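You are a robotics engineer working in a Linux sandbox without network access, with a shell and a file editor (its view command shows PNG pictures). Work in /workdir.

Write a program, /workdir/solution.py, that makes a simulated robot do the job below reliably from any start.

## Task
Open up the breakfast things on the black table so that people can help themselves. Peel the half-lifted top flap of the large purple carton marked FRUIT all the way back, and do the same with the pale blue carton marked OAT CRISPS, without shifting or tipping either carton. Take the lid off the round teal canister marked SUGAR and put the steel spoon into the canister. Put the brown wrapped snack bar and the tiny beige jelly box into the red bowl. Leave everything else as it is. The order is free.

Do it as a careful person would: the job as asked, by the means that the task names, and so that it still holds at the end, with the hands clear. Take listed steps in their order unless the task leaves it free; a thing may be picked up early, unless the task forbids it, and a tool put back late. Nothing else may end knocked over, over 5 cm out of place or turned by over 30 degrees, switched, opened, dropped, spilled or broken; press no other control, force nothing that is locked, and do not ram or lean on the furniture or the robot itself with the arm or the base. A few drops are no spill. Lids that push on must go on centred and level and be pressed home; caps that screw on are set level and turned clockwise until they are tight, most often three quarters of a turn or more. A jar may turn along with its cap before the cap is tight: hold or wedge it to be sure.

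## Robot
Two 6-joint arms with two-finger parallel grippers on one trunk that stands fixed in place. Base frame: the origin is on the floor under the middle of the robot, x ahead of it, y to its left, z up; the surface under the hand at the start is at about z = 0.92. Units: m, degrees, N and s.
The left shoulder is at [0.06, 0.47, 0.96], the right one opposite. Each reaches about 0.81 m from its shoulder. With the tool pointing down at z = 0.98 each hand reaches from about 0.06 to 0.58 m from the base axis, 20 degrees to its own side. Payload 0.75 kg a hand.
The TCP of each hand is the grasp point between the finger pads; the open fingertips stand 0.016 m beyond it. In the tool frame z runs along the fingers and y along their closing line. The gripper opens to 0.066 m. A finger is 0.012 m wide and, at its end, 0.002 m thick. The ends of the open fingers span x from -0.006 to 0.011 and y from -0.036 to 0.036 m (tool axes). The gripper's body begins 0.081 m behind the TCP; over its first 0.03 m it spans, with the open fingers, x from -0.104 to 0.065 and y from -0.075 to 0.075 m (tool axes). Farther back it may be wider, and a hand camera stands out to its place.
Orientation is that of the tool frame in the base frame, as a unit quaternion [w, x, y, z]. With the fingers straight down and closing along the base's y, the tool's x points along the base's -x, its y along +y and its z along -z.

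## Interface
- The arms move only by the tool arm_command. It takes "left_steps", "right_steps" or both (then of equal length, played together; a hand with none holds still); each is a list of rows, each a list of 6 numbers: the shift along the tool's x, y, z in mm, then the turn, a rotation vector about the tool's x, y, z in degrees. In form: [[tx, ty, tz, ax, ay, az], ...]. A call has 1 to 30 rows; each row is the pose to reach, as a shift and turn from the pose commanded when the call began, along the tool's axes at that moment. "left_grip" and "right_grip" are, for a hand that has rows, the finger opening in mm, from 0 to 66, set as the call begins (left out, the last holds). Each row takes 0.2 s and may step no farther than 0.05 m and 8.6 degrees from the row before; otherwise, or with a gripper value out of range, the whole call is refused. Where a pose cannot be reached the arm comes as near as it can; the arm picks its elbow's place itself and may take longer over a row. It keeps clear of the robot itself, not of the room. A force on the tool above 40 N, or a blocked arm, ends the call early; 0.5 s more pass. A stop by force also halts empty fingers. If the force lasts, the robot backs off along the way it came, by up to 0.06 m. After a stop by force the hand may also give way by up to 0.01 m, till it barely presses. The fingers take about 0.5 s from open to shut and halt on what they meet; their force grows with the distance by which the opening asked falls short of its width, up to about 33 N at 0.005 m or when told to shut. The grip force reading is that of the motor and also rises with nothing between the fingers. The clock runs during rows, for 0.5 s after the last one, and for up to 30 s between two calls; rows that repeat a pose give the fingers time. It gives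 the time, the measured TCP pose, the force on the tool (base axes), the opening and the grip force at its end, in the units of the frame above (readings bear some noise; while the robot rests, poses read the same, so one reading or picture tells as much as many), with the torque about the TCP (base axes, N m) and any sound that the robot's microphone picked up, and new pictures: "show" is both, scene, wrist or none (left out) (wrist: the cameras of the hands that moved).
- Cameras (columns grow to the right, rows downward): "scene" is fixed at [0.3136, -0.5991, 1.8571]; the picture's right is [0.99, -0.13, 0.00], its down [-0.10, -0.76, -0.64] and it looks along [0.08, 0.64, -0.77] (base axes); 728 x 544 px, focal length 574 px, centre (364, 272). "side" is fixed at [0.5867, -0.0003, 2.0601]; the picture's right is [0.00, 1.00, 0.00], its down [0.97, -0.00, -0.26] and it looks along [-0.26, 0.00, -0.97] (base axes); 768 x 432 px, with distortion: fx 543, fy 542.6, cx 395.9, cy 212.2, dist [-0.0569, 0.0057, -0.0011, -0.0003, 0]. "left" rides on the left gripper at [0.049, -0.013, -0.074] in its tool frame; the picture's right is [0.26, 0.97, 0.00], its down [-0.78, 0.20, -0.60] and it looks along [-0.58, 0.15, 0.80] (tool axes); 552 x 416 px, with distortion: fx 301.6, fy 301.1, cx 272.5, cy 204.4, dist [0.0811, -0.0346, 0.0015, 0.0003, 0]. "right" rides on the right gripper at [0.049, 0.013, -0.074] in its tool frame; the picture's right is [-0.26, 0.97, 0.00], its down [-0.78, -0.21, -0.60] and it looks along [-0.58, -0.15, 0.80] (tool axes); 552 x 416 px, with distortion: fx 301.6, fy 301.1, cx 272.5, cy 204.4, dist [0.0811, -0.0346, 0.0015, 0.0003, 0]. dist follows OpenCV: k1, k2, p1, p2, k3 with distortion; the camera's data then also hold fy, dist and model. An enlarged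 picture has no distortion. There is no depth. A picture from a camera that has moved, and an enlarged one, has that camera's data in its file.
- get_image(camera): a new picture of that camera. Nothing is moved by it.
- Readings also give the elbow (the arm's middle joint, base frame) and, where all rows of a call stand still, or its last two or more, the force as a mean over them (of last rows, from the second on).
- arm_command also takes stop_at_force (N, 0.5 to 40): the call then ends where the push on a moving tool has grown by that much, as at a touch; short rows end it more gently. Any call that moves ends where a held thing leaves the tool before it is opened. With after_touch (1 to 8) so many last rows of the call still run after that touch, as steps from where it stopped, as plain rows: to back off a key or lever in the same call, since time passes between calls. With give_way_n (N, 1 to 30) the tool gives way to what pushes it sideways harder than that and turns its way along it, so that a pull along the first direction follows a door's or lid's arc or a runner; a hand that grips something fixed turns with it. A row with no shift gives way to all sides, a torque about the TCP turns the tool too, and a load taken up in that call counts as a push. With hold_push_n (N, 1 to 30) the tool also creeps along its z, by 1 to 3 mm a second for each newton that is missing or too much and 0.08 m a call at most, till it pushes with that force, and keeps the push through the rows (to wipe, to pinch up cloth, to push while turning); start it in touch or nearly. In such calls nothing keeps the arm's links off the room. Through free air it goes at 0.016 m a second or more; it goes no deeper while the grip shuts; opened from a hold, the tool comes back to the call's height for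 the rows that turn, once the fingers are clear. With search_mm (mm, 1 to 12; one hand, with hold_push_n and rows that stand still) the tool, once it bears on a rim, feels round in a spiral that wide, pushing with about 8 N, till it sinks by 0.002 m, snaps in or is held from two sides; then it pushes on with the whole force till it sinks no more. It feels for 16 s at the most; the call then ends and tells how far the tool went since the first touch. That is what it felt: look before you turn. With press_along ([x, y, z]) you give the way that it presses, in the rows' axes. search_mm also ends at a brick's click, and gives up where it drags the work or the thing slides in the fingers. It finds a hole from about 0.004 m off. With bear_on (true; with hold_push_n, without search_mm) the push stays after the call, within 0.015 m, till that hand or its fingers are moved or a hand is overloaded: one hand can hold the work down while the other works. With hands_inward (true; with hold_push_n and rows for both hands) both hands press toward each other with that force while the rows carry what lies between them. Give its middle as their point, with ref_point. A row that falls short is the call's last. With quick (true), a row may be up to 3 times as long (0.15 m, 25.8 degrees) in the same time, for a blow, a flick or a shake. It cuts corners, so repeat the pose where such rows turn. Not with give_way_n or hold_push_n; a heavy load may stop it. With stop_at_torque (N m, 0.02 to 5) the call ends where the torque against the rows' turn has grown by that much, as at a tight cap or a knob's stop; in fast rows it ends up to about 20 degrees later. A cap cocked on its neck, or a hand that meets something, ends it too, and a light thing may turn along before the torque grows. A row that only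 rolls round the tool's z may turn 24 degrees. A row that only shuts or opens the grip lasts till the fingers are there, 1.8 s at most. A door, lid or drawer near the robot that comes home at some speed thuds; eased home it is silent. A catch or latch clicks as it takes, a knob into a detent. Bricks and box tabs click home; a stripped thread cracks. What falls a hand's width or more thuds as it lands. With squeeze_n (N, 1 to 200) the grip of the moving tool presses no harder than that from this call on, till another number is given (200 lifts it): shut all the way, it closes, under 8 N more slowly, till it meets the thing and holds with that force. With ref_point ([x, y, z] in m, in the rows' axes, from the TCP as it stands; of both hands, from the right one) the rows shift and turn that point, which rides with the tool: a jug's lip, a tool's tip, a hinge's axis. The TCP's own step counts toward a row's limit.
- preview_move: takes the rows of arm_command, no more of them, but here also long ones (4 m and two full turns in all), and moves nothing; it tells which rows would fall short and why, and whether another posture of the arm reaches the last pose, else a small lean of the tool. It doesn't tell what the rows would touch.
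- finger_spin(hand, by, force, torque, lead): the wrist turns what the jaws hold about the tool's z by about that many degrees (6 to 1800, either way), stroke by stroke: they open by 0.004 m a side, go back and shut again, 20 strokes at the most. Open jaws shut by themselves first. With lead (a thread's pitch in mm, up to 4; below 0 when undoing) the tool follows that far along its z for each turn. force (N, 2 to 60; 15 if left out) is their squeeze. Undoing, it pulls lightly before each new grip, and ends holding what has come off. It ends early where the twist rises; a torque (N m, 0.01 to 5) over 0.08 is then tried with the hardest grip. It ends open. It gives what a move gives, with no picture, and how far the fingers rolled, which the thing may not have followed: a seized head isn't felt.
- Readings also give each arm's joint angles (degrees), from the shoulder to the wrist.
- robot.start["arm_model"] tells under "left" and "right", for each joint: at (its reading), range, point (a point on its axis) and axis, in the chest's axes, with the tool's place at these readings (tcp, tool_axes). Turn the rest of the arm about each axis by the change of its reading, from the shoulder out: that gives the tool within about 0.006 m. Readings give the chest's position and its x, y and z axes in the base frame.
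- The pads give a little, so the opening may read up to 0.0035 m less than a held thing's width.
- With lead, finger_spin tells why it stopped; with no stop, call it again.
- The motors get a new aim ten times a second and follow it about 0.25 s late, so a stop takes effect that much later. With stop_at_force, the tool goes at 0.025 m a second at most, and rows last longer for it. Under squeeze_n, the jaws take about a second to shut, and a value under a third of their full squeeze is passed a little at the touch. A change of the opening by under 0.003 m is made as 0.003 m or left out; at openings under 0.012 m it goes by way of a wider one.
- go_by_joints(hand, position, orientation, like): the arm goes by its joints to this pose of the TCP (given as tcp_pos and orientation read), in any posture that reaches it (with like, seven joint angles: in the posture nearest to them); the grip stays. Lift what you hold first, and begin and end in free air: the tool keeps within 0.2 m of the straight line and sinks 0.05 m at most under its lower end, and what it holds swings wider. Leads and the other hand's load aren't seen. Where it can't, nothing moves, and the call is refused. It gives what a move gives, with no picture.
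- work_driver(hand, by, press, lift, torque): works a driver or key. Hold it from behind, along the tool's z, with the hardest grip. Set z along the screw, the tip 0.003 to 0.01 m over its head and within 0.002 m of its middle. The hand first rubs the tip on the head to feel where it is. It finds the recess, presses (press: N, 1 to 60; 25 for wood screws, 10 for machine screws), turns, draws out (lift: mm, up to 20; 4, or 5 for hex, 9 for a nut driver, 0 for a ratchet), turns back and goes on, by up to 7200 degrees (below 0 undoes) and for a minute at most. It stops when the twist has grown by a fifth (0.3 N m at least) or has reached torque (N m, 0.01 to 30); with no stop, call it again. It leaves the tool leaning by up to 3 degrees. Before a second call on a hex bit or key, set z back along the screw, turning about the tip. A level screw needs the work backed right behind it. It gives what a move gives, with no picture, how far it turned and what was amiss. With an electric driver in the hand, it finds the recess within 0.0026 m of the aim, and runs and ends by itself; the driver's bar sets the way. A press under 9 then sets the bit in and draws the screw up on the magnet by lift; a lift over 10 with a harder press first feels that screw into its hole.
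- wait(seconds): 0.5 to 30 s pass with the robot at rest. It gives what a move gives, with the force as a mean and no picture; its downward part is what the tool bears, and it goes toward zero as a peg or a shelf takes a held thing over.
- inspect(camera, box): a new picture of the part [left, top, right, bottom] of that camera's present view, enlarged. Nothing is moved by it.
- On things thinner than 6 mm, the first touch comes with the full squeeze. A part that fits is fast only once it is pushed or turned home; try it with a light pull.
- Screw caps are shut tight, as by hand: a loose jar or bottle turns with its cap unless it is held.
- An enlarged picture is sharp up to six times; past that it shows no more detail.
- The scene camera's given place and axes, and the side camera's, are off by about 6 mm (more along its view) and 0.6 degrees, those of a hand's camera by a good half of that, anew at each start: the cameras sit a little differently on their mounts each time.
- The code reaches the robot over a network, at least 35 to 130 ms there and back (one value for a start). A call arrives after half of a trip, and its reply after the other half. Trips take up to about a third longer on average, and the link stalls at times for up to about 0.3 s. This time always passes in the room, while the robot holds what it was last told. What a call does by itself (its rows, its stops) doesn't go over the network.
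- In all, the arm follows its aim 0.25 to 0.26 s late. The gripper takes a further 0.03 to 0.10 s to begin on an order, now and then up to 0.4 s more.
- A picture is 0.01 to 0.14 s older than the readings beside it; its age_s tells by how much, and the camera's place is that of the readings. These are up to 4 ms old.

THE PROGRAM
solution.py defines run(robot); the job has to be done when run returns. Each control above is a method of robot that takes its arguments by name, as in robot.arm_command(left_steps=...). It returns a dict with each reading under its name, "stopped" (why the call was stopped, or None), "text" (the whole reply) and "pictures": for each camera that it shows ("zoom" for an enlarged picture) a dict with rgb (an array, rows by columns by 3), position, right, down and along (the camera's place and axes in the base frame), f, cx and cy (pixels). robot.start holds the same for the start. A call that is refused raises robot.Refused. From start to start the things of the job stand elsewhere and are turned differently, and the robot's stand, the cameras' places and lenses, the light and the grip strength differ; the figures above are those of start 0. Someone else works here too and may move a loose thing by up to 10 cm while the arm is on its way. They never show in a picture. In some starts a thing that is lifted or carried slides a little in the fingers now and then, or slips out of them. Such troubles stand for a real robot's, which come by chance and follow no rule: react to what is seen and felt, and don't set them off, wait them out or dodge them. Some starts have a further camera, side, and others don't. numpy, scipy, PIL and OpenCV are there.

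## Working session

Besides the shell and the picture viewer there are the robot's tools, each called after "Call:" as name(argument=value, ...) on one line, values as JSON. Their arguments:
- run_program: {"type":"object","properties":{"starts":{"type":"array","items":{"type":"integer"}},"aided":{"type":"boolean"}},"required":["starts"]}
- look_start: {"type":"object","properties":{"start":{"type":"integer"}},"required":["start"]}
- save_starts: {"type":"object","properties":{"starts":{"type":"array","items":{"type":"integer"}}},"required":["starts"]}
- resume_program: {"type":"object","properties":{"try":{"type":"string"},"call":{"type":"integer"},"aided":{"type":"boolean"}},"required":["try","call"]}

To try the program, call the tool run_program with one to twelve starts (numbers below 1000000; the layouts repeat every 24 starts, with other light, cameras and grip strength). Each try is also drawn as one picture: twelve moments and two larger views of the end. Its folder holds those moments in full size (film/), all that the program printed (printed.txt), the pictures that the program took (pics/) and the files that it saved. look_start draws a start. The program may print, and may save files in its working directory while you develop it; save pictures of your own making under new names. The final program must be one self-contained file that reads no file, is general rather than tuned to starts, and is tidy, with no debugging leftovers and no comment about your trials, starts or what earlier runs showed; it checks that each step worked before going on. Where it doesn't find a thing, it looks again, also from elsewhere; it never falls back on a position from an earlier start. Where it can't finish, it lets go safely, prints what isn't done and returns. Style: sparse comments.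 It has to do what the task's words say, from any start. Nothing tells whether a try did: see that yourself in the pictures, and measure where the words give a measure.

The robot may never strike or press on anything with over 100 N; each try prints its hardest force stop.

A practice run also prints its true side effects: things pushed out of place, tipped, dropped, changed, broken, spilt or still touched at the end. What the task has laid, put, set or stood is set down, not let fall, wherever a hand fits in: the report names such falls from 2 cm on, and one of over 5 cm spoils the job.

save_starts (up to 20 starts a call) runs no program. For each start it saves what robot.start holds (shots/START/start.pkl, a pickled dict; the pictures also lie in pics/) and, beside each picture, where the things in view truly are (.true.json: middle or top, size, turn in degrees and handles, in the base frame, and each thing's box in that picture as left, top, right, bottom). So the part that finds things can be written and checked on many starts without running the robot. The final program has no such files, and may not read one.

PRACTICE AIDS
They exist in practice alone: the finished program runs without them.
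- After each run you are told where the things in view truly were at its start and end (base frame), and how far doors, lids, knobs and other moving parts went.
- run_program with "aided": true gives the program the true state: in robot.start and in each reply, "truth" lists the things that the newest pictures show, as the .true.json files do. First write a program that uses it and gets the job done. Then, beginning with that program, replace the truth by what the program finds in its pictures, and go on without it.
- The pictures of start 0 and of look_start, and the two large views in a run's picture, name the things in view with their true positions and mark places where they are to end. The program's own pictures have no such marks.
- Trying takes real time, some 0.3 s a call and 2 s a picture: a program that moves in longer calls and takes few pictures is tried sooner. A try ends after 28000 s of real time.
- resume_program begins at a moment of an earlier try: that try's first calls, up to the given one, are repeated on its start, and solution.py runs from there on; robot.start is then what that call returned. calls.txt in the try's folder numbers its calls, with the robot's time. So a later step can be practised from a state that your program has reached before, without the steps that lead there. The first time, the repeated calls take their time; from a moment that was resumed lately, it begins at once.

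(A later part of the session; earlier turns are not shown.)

```bash
cd /workdir && sed -n 1120,1732p solution.py | head -c 29500
```

```text
    """A nearly straight arm moves less truly and feels less."""
    return max(0, 55 - q[2] / DEG) ** 2 / 900


def flap_tip(axes):
    """The foremost upper and lower corner of the fingertips while the shut hand lies on its side."""
    corners = [max(finger(0, side, [0]), key=lambda corner: axes[0] @ corner + abs(corner[1])) for side in (-1, 1)]
    return sorted(corners, key=lambda corner: -axes[2] @ corner)


def flap_line(carton):
    """The way of the fingertips, as x and z from the hinge, and the hand's pitch. The flap rides up on them by its tuck tab,
    as a push nearer to the hinge would tip the carton, and they grow steeper so as not to lift it by the tab."""
    width = carton.size[0]
    return [(-width - 0.085, 0.06, 24), (-width - 0.025, 0.012, 14), (0.013 - width, 0.0125, 14), (0.018 - width, width - 0.023, 15),
            (-0.02, width - 0.012, 19), (-0.005, width - 0.0068, 24), (0.008, width - 0.0072, 28),
            (width - 0.027, width - 0.017, 29), (width - 0.016, 0.022, 31), (width - 0.022, 0.01, 33)]


def flap_poses(arm, carton, style):
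    (y, azimuth), poses = style, []
    for x, z, pitch in flap_line(carton):
        axes = pointing(azimuth, pitch * DEG, arm.side * np.pi / 2)
        poses.append((carton.world([x + carton.size[0] / 2, y, z + carton.size[2]]) - axes @ flap_tip(axes)[0], axes))
    return poses


def flap_style(arm, carton):
    """Where along the flap the finger works, and from which side."""
    planner = copy(arm)
    planner.things = {**arm.things, carton.name: replace(carton, flap=FLAP_OPEN)}
    side = np.sign(arm.shoulder[1] - carton.pos[1])
    options = [(3 * y + 0.2 * share + (y > 0.06), (y * side, arm.bearing(carton.pos) * share))
               for y, share in product((0.02, 0.04, 0.055, carton.size[1] * 0.38), (0, 0.35, 0.55, 0.7, 1))]

    def extra(style):
        path = [planner.solve(*pose) for pose in flap_poses(arm, carton, style)]
        cost = squeeze_cost(planner.clearance(path, hand_balls(0), (carton.name,)), 0.003, 0.02)
        return cost if cost == np.inf else cost + stretch_cost(path[-2])
    return cheapest(options, extra)[0]


def backed_off(pos, axes):
    """A pose higher up and farther back, in the plane between the jaws."""
    return pos + (UP - axes[2, 1] * axes[:, 1] - axes[:, 2]) * 0.036, axes


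@dataclass
class Hold:
    """A way to take a thing: TCP and tool axes in its frame, the axes once the jaws have squared it up, and its width."""
    point: np.ndarray
    axes: np.ndarray
    squared: np.ndarray
    width: float

    def poses(self, thing):
        """The pose above the thing and the pose at it."""
        pose = thing.world(self.point), rot(2, thing.yaw) @ self.axes
        return backed_off(*pose), pose

    def placed(self, pos, axes):
        return pos + axes @ self.point, axes @ self.squared

    def left(self, thing, pos, axes):
        """The thing as the tool leaves it at this pose."""
        frame = axes @ self.squared.T
        return replace(thing, pos=pos - frame @ self.point, yaw=np.arctan2(frame[1, 0], frame[0, 0]))

    def load(self, thing):
        points = np.vstack(thing.shells())
        points = points[::len(points) // 60 + 1]
        return (np.vstack([points, points * [0.5, 0.5, 1]]) - self.point) @ self.squared

    @property
    def opening(self):
        return min(WIDE, self.width + 0.028)


def span(size, point, axes):
    """How far the jaws must open to pass round a box on their way to this pose."""
    x, y, z = ((np.mgrid[-0.5:0.5:9j, -0.5:0.5:9j, 0:1:9j].reshape(3, -1).T * size - point) @ axes).T
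    passed = (z < TIP_Z + 0.003) & (abs(x - TIP_X) < 0.012 + 0.348 * (TIP_Z - z))
    return 2 * (abs(y) - 0.094 * (TIP_Z - z))[passed].max()


def holds(thing, goal):
    """Ways to take a thing, each with a cost. The spots on it are given as cost, x and z."""
    tilts, skews, liked = np.arange(-44, 45, 11), [(0, 0)], 0
    if thing.name == 'lid':
        spots, floor = [(0, 0, 0.036)], 0.0265
        ways = [(angle, 0.021, 0) for angle in range(0, 180, 20)]
    elif thing.name == 'spoon':
        spots, floor, ways = [(1.35, -0.045, 0.006), (0.75, -0.025, 0.008), (0.15, 0.005, 0.012), (2, 0.02, 0.015)], 0, [(0, 0.01, 0)]
        skews = [(0, 0), (-12, 0), (12, 0), (-22, 0), (22, 0), (0, -6), (0, 6)]
        if goal == 'canister':
            spots, tilts, liked = spots[:2], np.arange(-42, 1, 7), -25
    else:
        length, width, height = thing.size
        spots = [(3 * abs(side), side * length / 4, max(height - 0.014, height / 2)) for side in (0, -1, 1)]
        floor, tilts = 0.002, np.arange(-66, 67, 11)
        ways = [(0, width, 0.6 * (width > 0.04))] + [(90, length, 0.6)] * (length < 0.06)
        skews = list(product((0, -9, 9, -18, 18, -27, 27), (0, -8, 8, -18, 18)))
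    options = []
    for (angle, width, base), flip, tilt, (twist, lean) in product(ways, (0, np.pi), tilts, skews):
        squared = rot(2, angle * DEG) @ rot(1, np.pi + tilt * DEG) @ rot(2, flip)
        axes = rot(2, twist * DEG) @ squared @ rot(0, lean * DEG)
        lowest = (np.vstack([finger(width, side, [0]) for side in (-1, 1)]) @ axes[2]).min()
        for cost, x, z in spots:
            point = [x, 0, z] - axes[:, 2] * (TIP_Z - min(0.011, z))
            point[2] = max(point[2], floor - lowest)
            need = max(width, span(thing.size, point, axes)) if thing.name == 'jelly' else width
            if need < WIDE - 0.005:
                cost += base + ((tilt - liked) / 55) ** 2 + abs(twist) / 40 + abs(lean) / 20 + 200 * max(0, need - 0.054)
                options.append((cost, Hold(point, axes, squared, need)))
    return options


def bowl_floor(bowl, points):
    """Height of the bowl's inside under each point."""
    radius, height = PROFILES['bowl'][:-1].T
    return bowl.pos[2] + np.interp(norm((points - bowl.pos)[:, :2]) + 0.0035, radius, np.maximum(height + 0.003, 0.007))


def rests_in_bowl(thing, bowl, other):
    """Places for a thing in the bowl: in the middle, or beside what is there. Each is a cost and a way down."""
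    if other:
        apart = (other.size[1] + thing.size[1]) / 2 + 0.003
        spots = [(other.yaw + flip, other.world([0, side * apart, 0])) for flip in (0, np.pi) for side in (-1, 1)]
    else:
        spots = [(yaw, bowl.pos) for yaw in np.arange(0, 360, 15) * DEG]
    options = []
    for yaw, pos in spots:
        points = replace(thing, pos=pos * [1, 1, 0], yaw=yaw).outline()
        pos = np.r_[pos[:2], (bowl_floor(bowl, points) - points[:, 2]).max() - 0.004 * bool(other and thing.name == 'jelly')]
        options.append((15 * norm((pos - bowl.pos)[:2]), [(pos + UP * 0.06, rot(2, yaw)), (pos, rot(2, yaw))]))
    return options


def handle_gap(spoon, points):
    """Distance to the room that the fingers need on both sides of the spoon's handle."""
    return line_gap(points, spoon.world([(-0.055, 0, 0.01), (-0.02, 0, 0.01)])) - 0.028


def rests_on_table(arm, thing, goal, points, clutter):
    """The freest places on the table. A thing that is to go on to another goal has to be easy to take from there."""
    balls = [(0, height, PROFILES['lid'][0, 0]) for height in (0.005, 0.045, 0.2)]
    if thing.size:
        balls = [(share * thing.size[0], 0.01, 0.03) for share in (-0.35, 0, 0.35)] + [(-0.06 * (thing.name == 'spoon'), 0.085, 0.055)]
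    crowding, cell = [], norm(points[0, 1] - points[0, 0])
    for _, height, radius in balls:
        disc = np.hypot(*np.mgrid[-7:8, -7:8]) * cell < radius + 0.011
        cost, centres = ndimage.correlate(clutter, 25 * disc / disc.sum()) * (height < 0.05), points.reshape(-1, 3) + UP * height
        for name, other in arm.things.items():
            if name != thing.name:
                gap = np.minimum(other.gap(centres), handle_gap(other, centres) if name == 'spoon' else 1)
                gap = gap.reshape(clutter.shape) - radius
                cost = cost + 2 * np.clip(1 - gap / (0.05 if name == 'bowl' else 0.03), 0, 2) ** 2 + 99 * (gap < 0.008)
        crowding.append(cost)
    options, easy = [], sorted(holds(thing, goal), key=lambda option: option[0])[:12]

    def handy(laid):
        return any(arm.room(hold.poses(laid), hand_balls(hold.opening), ('table', thing.name)) > 0.007 for _, hold in easy)

    for yaw in np.arange(0, 360, 20) * DEG:
        frame = rot(2, yaw)
        cost = np.max([ndimage.shift(each, -ball[0] * frame[:2, 0] / cell, order=0, cval=99) for ball, each in zip(balls, crowding)], 0)
        cost += norm((points - thing.pos)[..., :2]) + 40 * np.maximum(0, norm(points - arm.shoulder) - 0.5)
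        for _ in range(5):
            spot = points.reshape(-1, 3)[cost.argmin()]
            if cost.min() < 12 and (goal == 'table' or handy(replace(thing, pos=spot, yaw=yaw))):
                options.append((cost.min(), [(spot + UP * 0.06, frame), (spot, frame)]))
            cost[norm(points - spot) < 0.025] = 99
    return options


def rests_in_canister(canister):
    """Ways for the spoon to go in upright, with room on the side to which it may droop, and to end leaning on its tip."""
    options, tip = [], np.array([SIZES['spoon'][0] / 2, 0, 0.012])
    for spin, side, lean in product(np.arange(0, 360, 15), (0, -45, 45, -90, 90, 180), (26, 18)):
        upright, away = rot(2, spin * DEG) @ rot(1, np.pi / 2), rot(2, (spin + 180 + side) * DEG)
        tips = canister.pos + UP * 0.165 + upright[:, 2] * 0.02, canister.pos + UP * 0.009 - away[:, 0] * 0.021
        frames = [turn(away[:, 1] * angle * DEG) @ upright for angle in (4, lean)]
        options.append((abs(side) / 400 + (26 - lean) / 50, [(point - axes @ tip, axes) for point, axes in zip(tips, frames)]))
    return options


def best_rest(arm, thing, hold, rests, touch):
    """The tool's poses above and at the best of the rests, and its cost."""
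    load, hand = hold.load(thing), hand_balls(hold.width + 0.01)
    load = np.c_[load, np.zeros(len(load))]
    options = []
    for cost, way in rests:
        poses = [hold.placed(*pose) for pose in way]
        path = [arm.solve(*pose) for pose in poses]
        if all(q is not None for q in path):
            options.append((cost + 0.08 * abs(path[1][3]) + 0.03 * abs(path[1][5]) + 0.2 * norm(path[1] - path[0]) + stretch_cost(path[1]), poses))

    def extra(poses):
        path = [arm.solve(*pose) for pose in poses_between(*poses, 3)]
        gap = min(arm.clearance(path, hand, touch[1:]), arm.clearance(path, load, touch) + 0.005)
        return squeeze_cost(gap, 0.002, 0.015) + 80 * arm.dip(*poses[1])
    return cheapest(options, extra)


def best_hold(arm, thing, rests, touch):
    """The best hold for taking a thing to one of the rests."""
    planner = copy(arm)
    planner.things = {name: other for name, other in arm.things.items() if name != thing.name}
    options = []
    for cost, hold in holds(thing, touch[0]):
        path = [arm.solve(*pose) for pose in hold.poses(thing)]
        if all(q is not None for q in path):
            options.append((cost + 0.08 * abs(path[1][3]) + 0.04 * abs(path[1][5]) + 0.2 * norm(path[1] - path[0]) + stretch_cost(path[1]), hold))
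    least, own = min((cost for cost, _ in rests), default=0), ('table', thing.name, thing.inside)

    def extra(hold):
        poses = hold.poses(thing)
        squared = hold.left(thing, *poses[1]).outline()
        gaps = [other.gap(squared).min() + 0.005 for name, other in planner.things.items() if name not in own]
        cost = squeeze_cost(min(arm.room(poses_between(*poses, 2), hand_balls(hold.opening), own), *gaps), 0.003, 0.02)
        return cost if cost == np.inf else cost + 80 * arm.dip(*poses[1]) + best_rest(planner, thing, hold, rests, touch)[1] - least
    return cheapest(options, extra)[0]


# ---------------------------------------------------------------- the job

# Poses of the left hand to look from, as x, y, z, azimuth, pitch and roll; the right hand mirrors them.
SURVEY = [(0.21, 0.28, 1.22, -35, 80, 0), (0.32, 0.41, 1.24, -35, 70, 60), (0.36, 0.36, 1.23, 10, 75, 100)]
SEARCH = [(0.33, 0.17, 1.24, -45, 65, 0), (0.5, 0.33, 1.24, -15, 60, 0), (0.48, 0.42, 1.24, -5, 62, 80)]
UPWARD = np.array([0, -30, 75, 0, 30, 0]) * DEG  # the fingers show best against the ceiling
HANDS = {'bar': 'right', 'jelly': 'right', 'oat': 'right', 'fruit': 'left', 'lid': 'left', 'spoon': 'left'}
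GOALS = {'bar': ('bowl', 'jelly'), 'jelly': ('bowl', 'bar'), 'lid': ('table',), 'spoon': ('canister',)}
TASKS = {'bar': 'snack bar into the bowl', 'jelly': 'jelly box into the bowl', 'oat': 'flap of the oat carton',
         'fruit': 'flap of the fruit carton', 'lid': 'lid off the canister onto the table', 'spoon': 'spoon into the canister'}
SQUEEZE = {'jelly': 2.5, 'bar': 14}
ROUNDS, TRIES = 3, 6


class Job:
    def __init__(self, robot):
        self.robot, self.world = robot, World(robot)
        self.things, self.arms = self.world.things, self.world.arms
        self.arm, self.held, self.clutter, self.backdrop = self.arms['right'], None, None, []
        self.unsure, self.missed, self.spoon_in = set(), {}, False
        self.deeper, self.slips = dict.fromkeys(CARTONS, 0.0), dict.fromkeys(CARTONS, 0)

    def done(self, name):
        thing = self.things.get(name)
        if name == 'spoon':
            return self.spoon_in
        if name in self.unsure or self.held or self.mark(name) != name:
            return False
        if name == 'lid':
            return thing is None or not thing.inside
        if name in CARTONS:
            return thing is not None and thing.flap > FLAP_OPEN - (3 if self.deeper[name] < 0.0035 else 9) * DEG
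        return thing is not None and thing.inside == 'bowl'

    def mark(self, name):
        """The thing to watch for a step: the lid counts as part of the canister until it has been lifted."""
        return 'canister' if name == 'lid' and self.things.get('canister', self.world.models['canister']).covered else name

    def park(self, arm):
        if norm(arm.read - arm.home) > 0.2:
            arm.travel(arm.home + arm.error[:6])

    def use(self, arm):
        if arm is not self.arm:
            self.park(self.arm)
        self.arm = arm

    # Looking

    def study(self, views, names):
        found = self.world.study(views, names)
        self.unsure -= set(found)
        return found

    def snaps(self, *cameras):
        return [self.world.snap(name) for name in (*cameras, *self.world.fixed)]

    def tour(self, poses):
        """Views of the table from the fixed cameras and from both hands."""
        self.park(self.arm)
        views = self.snaps()
        for arm in [self.arm] if self.held else self.arms.values():
            self.use(arm)
            for x, y, z, azimuth, pitch, roll in poses:
                axes = pointing(azimuth * arm.side * DEG, pitch * DEG, roll * arm.side * DEG)
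                arm.travel(arm.solve(np.array([x, y * arm.side, z]), axes))
                views.append(self.world.snap(arm.name))
        return views

    def survey(self):
        plain = []
        for arm in self.arms.values():
            self.use(arm)
            arm.travel(UPWARD)
            plain.append(self.world.snap(arm.name))
        views = self.tour(SURVEY)
        for arm in self.arms.values():
            arm.find_lens([view for view in plain + views if view.camera is arm])
        names = set(COLOUR) - {'lid'}
        missing = names - set(self.study(views, names))
        if missing:
            self.study(self.tour(SEARCH), missing)
        self.clutter = points, clutter = self.world.clutter(views)
        for arm in self.arms.values():
            arm.clutter = points[(clutter > 0.5) & (points[..., 0] > 0.35), :2]  # nearer than this it is the floor

    def glance(self):
        """Let the fixed cameras tell whether anything has been moved."""
        before = {name: thing for name, thing in self.things.items() if not thing.inside and name not in self.unsure}
        self.world.study(self.snaps(), before)
        moved = {name for name, thing in before.items() if not thing.near(self.things[name])}
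        self.unsure |= {name for name, thing in self.things.items() if moved & {name, thing.inside}}

    def look(self, name, may_be_hidden=False):
        """Make sure that a thing is still where it was. One that was missed and then found there again is just hard to see."""
        before, views = self.things[name], self.snaps(self.arm.name)
        faint = name in self.missed and before.near(self.missed[name])
        if not self.study(views, [name]) and not faint and (not may_be_hidden or self.world.shown(before, views)):
            self.unsure.add(name)
            self.missed[name] = before
            raise Setback(f'the {name} is not in view')
        if not before.near(self.things[name]):
            for other in [each for each in self.things.values() if each.inside == name]:
                self.world.put(replace(other, pos=other.pos + self.things[name].pos - before.pos), 0.005)
            raise Setback(f'the {name} has moved')
        return views

    def face(self, thing, axes=None):
        """Bring the hand's camera to where it sees the whole thing, if possible with these tool axes."""
        arm, points = self.arm, thing.outline()
        choices = [(abs(pitch - 75) / 200 + abs(roll) / 1000, pointing(arm.bearing(thing.pos), pitch * DEG, roll * DEG))
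                   for pitch in (35, 50, 65, 80) for roll in range(-150, 151, 50)]
        if axes is not None:
            choices = [(norm(turn_vector(each @ axes.T)) / 5, each) for each in [axes] + [each for _, each in choices]]
        arm.travel(arm.vantage(points[::len(points) // 30 + 1], choices, (thing.name, thing.inside)))

    def find(self, name):
        """Look again for a thing whose place is in doubt: from close by, then from all around."""
        if name in self.things and name not in self.unsure:
            return
        last = self.things.get(name, self.world.models[name])
        if in_work_area(last.pos, 0.05):
            if norm(last.pos - self.arm.shoulder) > 0.72 and not self.held:
                self.use(min(self.arms.values(), key=lambda arm: norm(last.pos - arm.shoulder)))
            self.face(self.things.get(last.inside, last))
            if name in self.study(self.snaps(self.arm.name), [name, last.inside]):
                return
        if name not in (*LANDMARKS, *CARTONS):
            self.world.lose(last)
        if not any(self.study(self.tour(poses), [name]) for poses in (SURVEY, SEARCH)):
            self.unsure.discard(name)
            raise Impasse(f'the {name} was not found')

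    def check_spoon(self):
        """Look into the canister, from several sides if need be, for a spoon that was last held near it."""
        pos = self.things['canister'].pos
        if 'spoon' in self.things or norm(self.world.models['spoon'].pos - pos) > 0.16:
            return
        self.things['canister'].with_spoon = True
        mouth = replace(self.world.models['lid'], name='canister', covered=False, pos=pos + UP * 0.03)
        for roll in (0, 90, -90):
            self.face(mouth, pointing(self.arm.bearing(pos), 75 * DEG, roll * DEG) if roll else None)
            views = self.snaps(self.arm.name)
            self.spoon_in = bool(self.study(views, ['canister'])) and self.world.shows_handle(views[0])
            if self.spoon_in:
                return
        self.things['canister'].with_spoon = False

    def verify(self, name):
        """Settle all doubts about the things of a step and about those that may be in its way."""
        for vessel in set(GOALS.get(name, ())[:1]) - {'table'}:
            self.find(vessel)
        if name == 'spoon':
            self.check_spoon()
        if not self.done(name):
            self.find(self.mark(name))
        for other in sorted(self.unsure & set(self.things)):
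            self.find(other)

    # The flaps

    def open_flap(self, name, style):
        arm = self.arm
        if self.slips[name] > 2:
            raise Impasse(f'the flap of the {name} carton keeps slipping off the fingers')
        arm.travel(arm.solve(*flap_poses(arm, self.things[name], style)[0]))
        self.look(name)
        arm.glide(*flap_poses(arm, self.things[name], style)[:2], 0.012)
        self.look(name)
        carton = self.things[name]
        poses = flap_poses(arm, replace(carton, pos=carton.world(np.array([0.003, 0, -0.001]) * self.slips[name])), style)
        arm.grip(0)
        arm.settle(poses[1], 0.003)
        self.world.pushed.add(name)
        self.unsure.add(name)
        for start, end in zip(poses[1:-2], poses[2:-1]):
            arm.glide(start, end, 0.0055)
        for _ in range(9):
            pos, axes = arm.pose
            x, _, z = carton.local(pos + axes @ flap_tip(axes)[1]) - np.multiply(carton.size, [0.5, 0, 1])
            left = z - x * np.tan(np.pi - FLAP_OPEN) + 0.0009 + min(self.deeper[name], 0.003)
            if left < 0.0007:
                break
            arm.nod(min(left, 0.0035))
        self.things[name] = replace(carton, flap=FLAP_OPEN)
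        arm.nod(-0.022)
        arm.line(arm.pose[0] + UP * 0.02 - axes[:, 2] * 0.03)
        arm.travel(arm.solve(*poses[0]))
        self.look(name)
        short = FLAP_OPEN - self.things[name].flap
        self.slips[name] += short > 100 * DEG
        if short < 18 * DEG:
            self.deeper[name] += np.clip(x * short, 0.001, 0.0025)

    # Taking and putting

    def target(self, name):
        if self.mark(name) == name:
            return self.things[name]
        return replace(self.world.models[name], pos=self.things['canister'].pos + UP * LID_SEAT, inside='canister')

    def rests(self, arm, thing, goal):
        if goal == 'table':
            return rests_on_table(arm, thing, GOALS[thing.name][0], *self.clutter)
        if goal == 'canister':
            return rests_in_canister(self.things[goal])
        other = self.things.get(GOALS[thing.name][1])
        return rests_in_bowl(thing, self.things[goal], other if other and other.inside else None)

    def pick(self, name, hold):
        arm, mark = self.arm, self.mark(name)
        if name == 'spoon':
            self.face(self.things[name], hold.poses(self.things[name])[0][1])
            self.look(mark)
        arm.travel(arm.solve(*hold.poses(self.target(name))[0]))
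        self.look(mark)
        hover, grasp = hold.poses(self.target(name))
        arm.line(*hover)
        arm.glide(hover, poses_between(hover, grasp, 2)[1], 0.012)
        self.look(mark)
        thing = self.target(name)
        hover, grasp = hold.poses(thing)
        half = poses_between(hover, grasp, 2)[1]
        arm.line(*half, grip=hold.opening)
        short = arm.glide(half, grasp, 0.005, 0.005)
        if short > (0.025 if name == 'lid' else 0.008):  # a lid may sit askew
            raise Setback(f'something is in the way to the {name}')
        if name in ('lid', 'spoon') and not short:
            arm.sink(grasp[0][2] - 0.0005)
        hold = replace(hold, point=hold.point + UP * np.minimum(arm.pose[0] - grasp[0], 0.005))
        self.held, self.backdrop = (thing, hold), []
        if name == 'jelly':
            arm.grip(0, 1)
        if not self.holding():
            raise Setback(f'the fingers missed the {name}')
        arm.load = hold.load(thing)
        self.world.lose(thing)
        if name == 'lid':
            self.things['canister'].covered = False
        arm.line(arm.pose[0] + UP * 0.022, stride=0.008)
        arm.line(*hover, stride=0.015)

    def holding(self):
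        """Shut the fingers and tell whether the thing is between them."""
        name = self.held[0].name
        self.arm.grip(0, SQUEEZE.get(name, 200))
        return self.arm.opening > (0.0008 if name == 'spoon' else 0.012)

    def let_go(self, wider):
        self.unsure.add(self.mark(self.held[0].name))
        self.arm.load, self.held = None, None
        self.arm.grip(self.arm.opening + wider)

    def place(self, thing, hold):
        arm, name, goal = self.arm, thing.name, GOALS[thing.name][0]
        if goal == 'canister':
            views = self.snaps()
            self.backdrop = self.backdrop or views
            if not self.study(views, [goal]):
                self.unsure.add(goal)
        if goal != 'table':
            self.find(goal)
        way, _ = best_rest(arm, thing, hold, self.rests(arm, thing, goal), GOALS[name])
        if way is None:
            goal = 'table'
            way, _ = best_rest(arm, thing, hold, self.rests(arm, thing, goal), (goal,))
        if way is None:
            raise Impasse(f'there is no way to put the {name} down')
        above, rest = way
        low = poses_between(above, rest, int(norm(above[0] - rest[0]) / 0.024))[-2]
        vessel = self.things.get(goal)

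        def updated(pose):
            return pose if vessel is None else (pose[0] + self.things[goal].pos - vessel.pos, pose[1])

        arm.travel(arm.solve(*above))
        if vessel:
            views = self.look(goal, may_be_hidden=goal == 'canister')
            angle = self.world.spoon_turn(arm, hold, self.backdrop, views[1:])
            if abs(angle) > 14 * DEG:
                hold = replace(hold, squared=hold.squared @ rot(1, angle))
                self.held, arm.load = (thing, hold), hold.load(thing)
                raise Setback('the spoon has turned in the fingers')
        arm.line(*updated(above))
        blocked = arm.glide(updated(above), updated(low), 0.012, 0.009)
        if vessel:
            self.look(goal, may_be_hidden=goal == 'canister')
        if blocked or arm.glide(updated(low), updated(rest), 0.0045, 0.005) > (0.03 if vessel or name == 'spoon' else 0.008):
            points, clutter = self.clutter
            clutter[norm(points - hold.left(thing, *rest).pos) < 0.04] = 1
            raise Setback(f'something is in the way of the {name}')
        if not self.holding():
            raise Setback(f'the {name} has slipped')
        if goal == 'canister':
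            self.world.lose(replace(thing, pos=vessel.pos))
        else:
            self.world.put(replace(hold.left(thing, *updated(rest)), inside=goal if vessel else ''))
        self.let_go(0.016 if vessel else 0.028)
        arm.line(*backed_off(*arm.pose), stride=0.012)

    def put_back(self):
        """Set down what is held: where it was taken, or else straight below."""
        arm, (thing, hold) = self.arm, self.held
        hover, grasp = hold.poses(thing)
        if not self.insist(arm.travel, arm.solve(*hover)):
            grasp = np.r_[arm.pose[0][:2], grasp[0][2] - thing.pos[2] + TABLE], arm.pose[1]
        if self.held:
            self.safely(arm.glide, arm.pose, grasp, 0.006, 0.005)
            self.world.lose(hold.left(thing, *arm.pose))
            self.let_go(0.028)
            arm.withdraw()

    def recover(self):
        """After a setback: open the fingers if they have nothing to carry, and get clear."""
        arm = self.arm
        if self.held and (arm.load is None or not self.holding()):
            thing, hold = self.held
            if arm.load is not None:
                self.world.lose(hold.left(thing, *arm.pose))
            self.let_go(hold.opening - arm.opening)
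        arm.withdraw()

    # The steps

    def plan(self, name):
        """Choose the arm for a step; returns what it has to move, and how. A thing in an awkward place first goes to a better one."""
        arms = sorted(self.arms.values(), key=lambda arm: arm.name != HANDS[name])
        for goal, arm in product(dict.fromkeys([GOALS.get(name), ('table',)]), arms):
            if name in CARTONS:
                plan = flap_style(arm, self.things[name])
            else:
                plan = best_hold(arm, self.target(name), self.rests(arm, self.target(name), goal[0]), goal)
            if plan:
                self.use(arm)
                return name, plan
        if name == 'spoon' and 'lid' in self.things and handle_gap(self.things[name], self.things['lid'].outline()).min() < 0.01:
            return self.plan('lid')
        raise Impasse(f'neither arm can get at the {name}')

    def step(self, name):
        if not self.held:
            self.verify(name)
            if self.done(name):
                return
            (self.open_flap if name in CARTONS else self.pick)(*self.plan(name))
        if self.held:
            self.place(*self.held)
        self.verify(name)

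    def safely(self, action, *arguments):
        """Do something; returns the trouble that ended it, if any."""
        try:
            action(*arguments)
        except (Setback, self.robot.Refused) as trouble:
            print(f'Setback: {trouble}')
            return trouble

    def attempt(self, name):
        self.safely(self.use, self.arms[HANDS[name]])
        self.glance()
        for _ in range(TRIES):
            trouble = self.safely(self.step, name)
            if trouble:
                self.safely(self.recover)
            if self.done(name) or isinstance(trouble, Impasse):
                break
        if self.held:
            self.safely(self.put_back)

    def insist(self, action, *arguments):
        for _ in range(3):
            if not self.safely(action, *arguments):
                return True
            self.safely(self.recover)
        return False

    def run(self):
        if self.insist(self.survey):
            for name in list(HANDS) * ROUNDS:
                if not self.done(name) and (name != 'spoon' or self.done('lid')):
                    self.attempt(name)
        for self.arm in se
```

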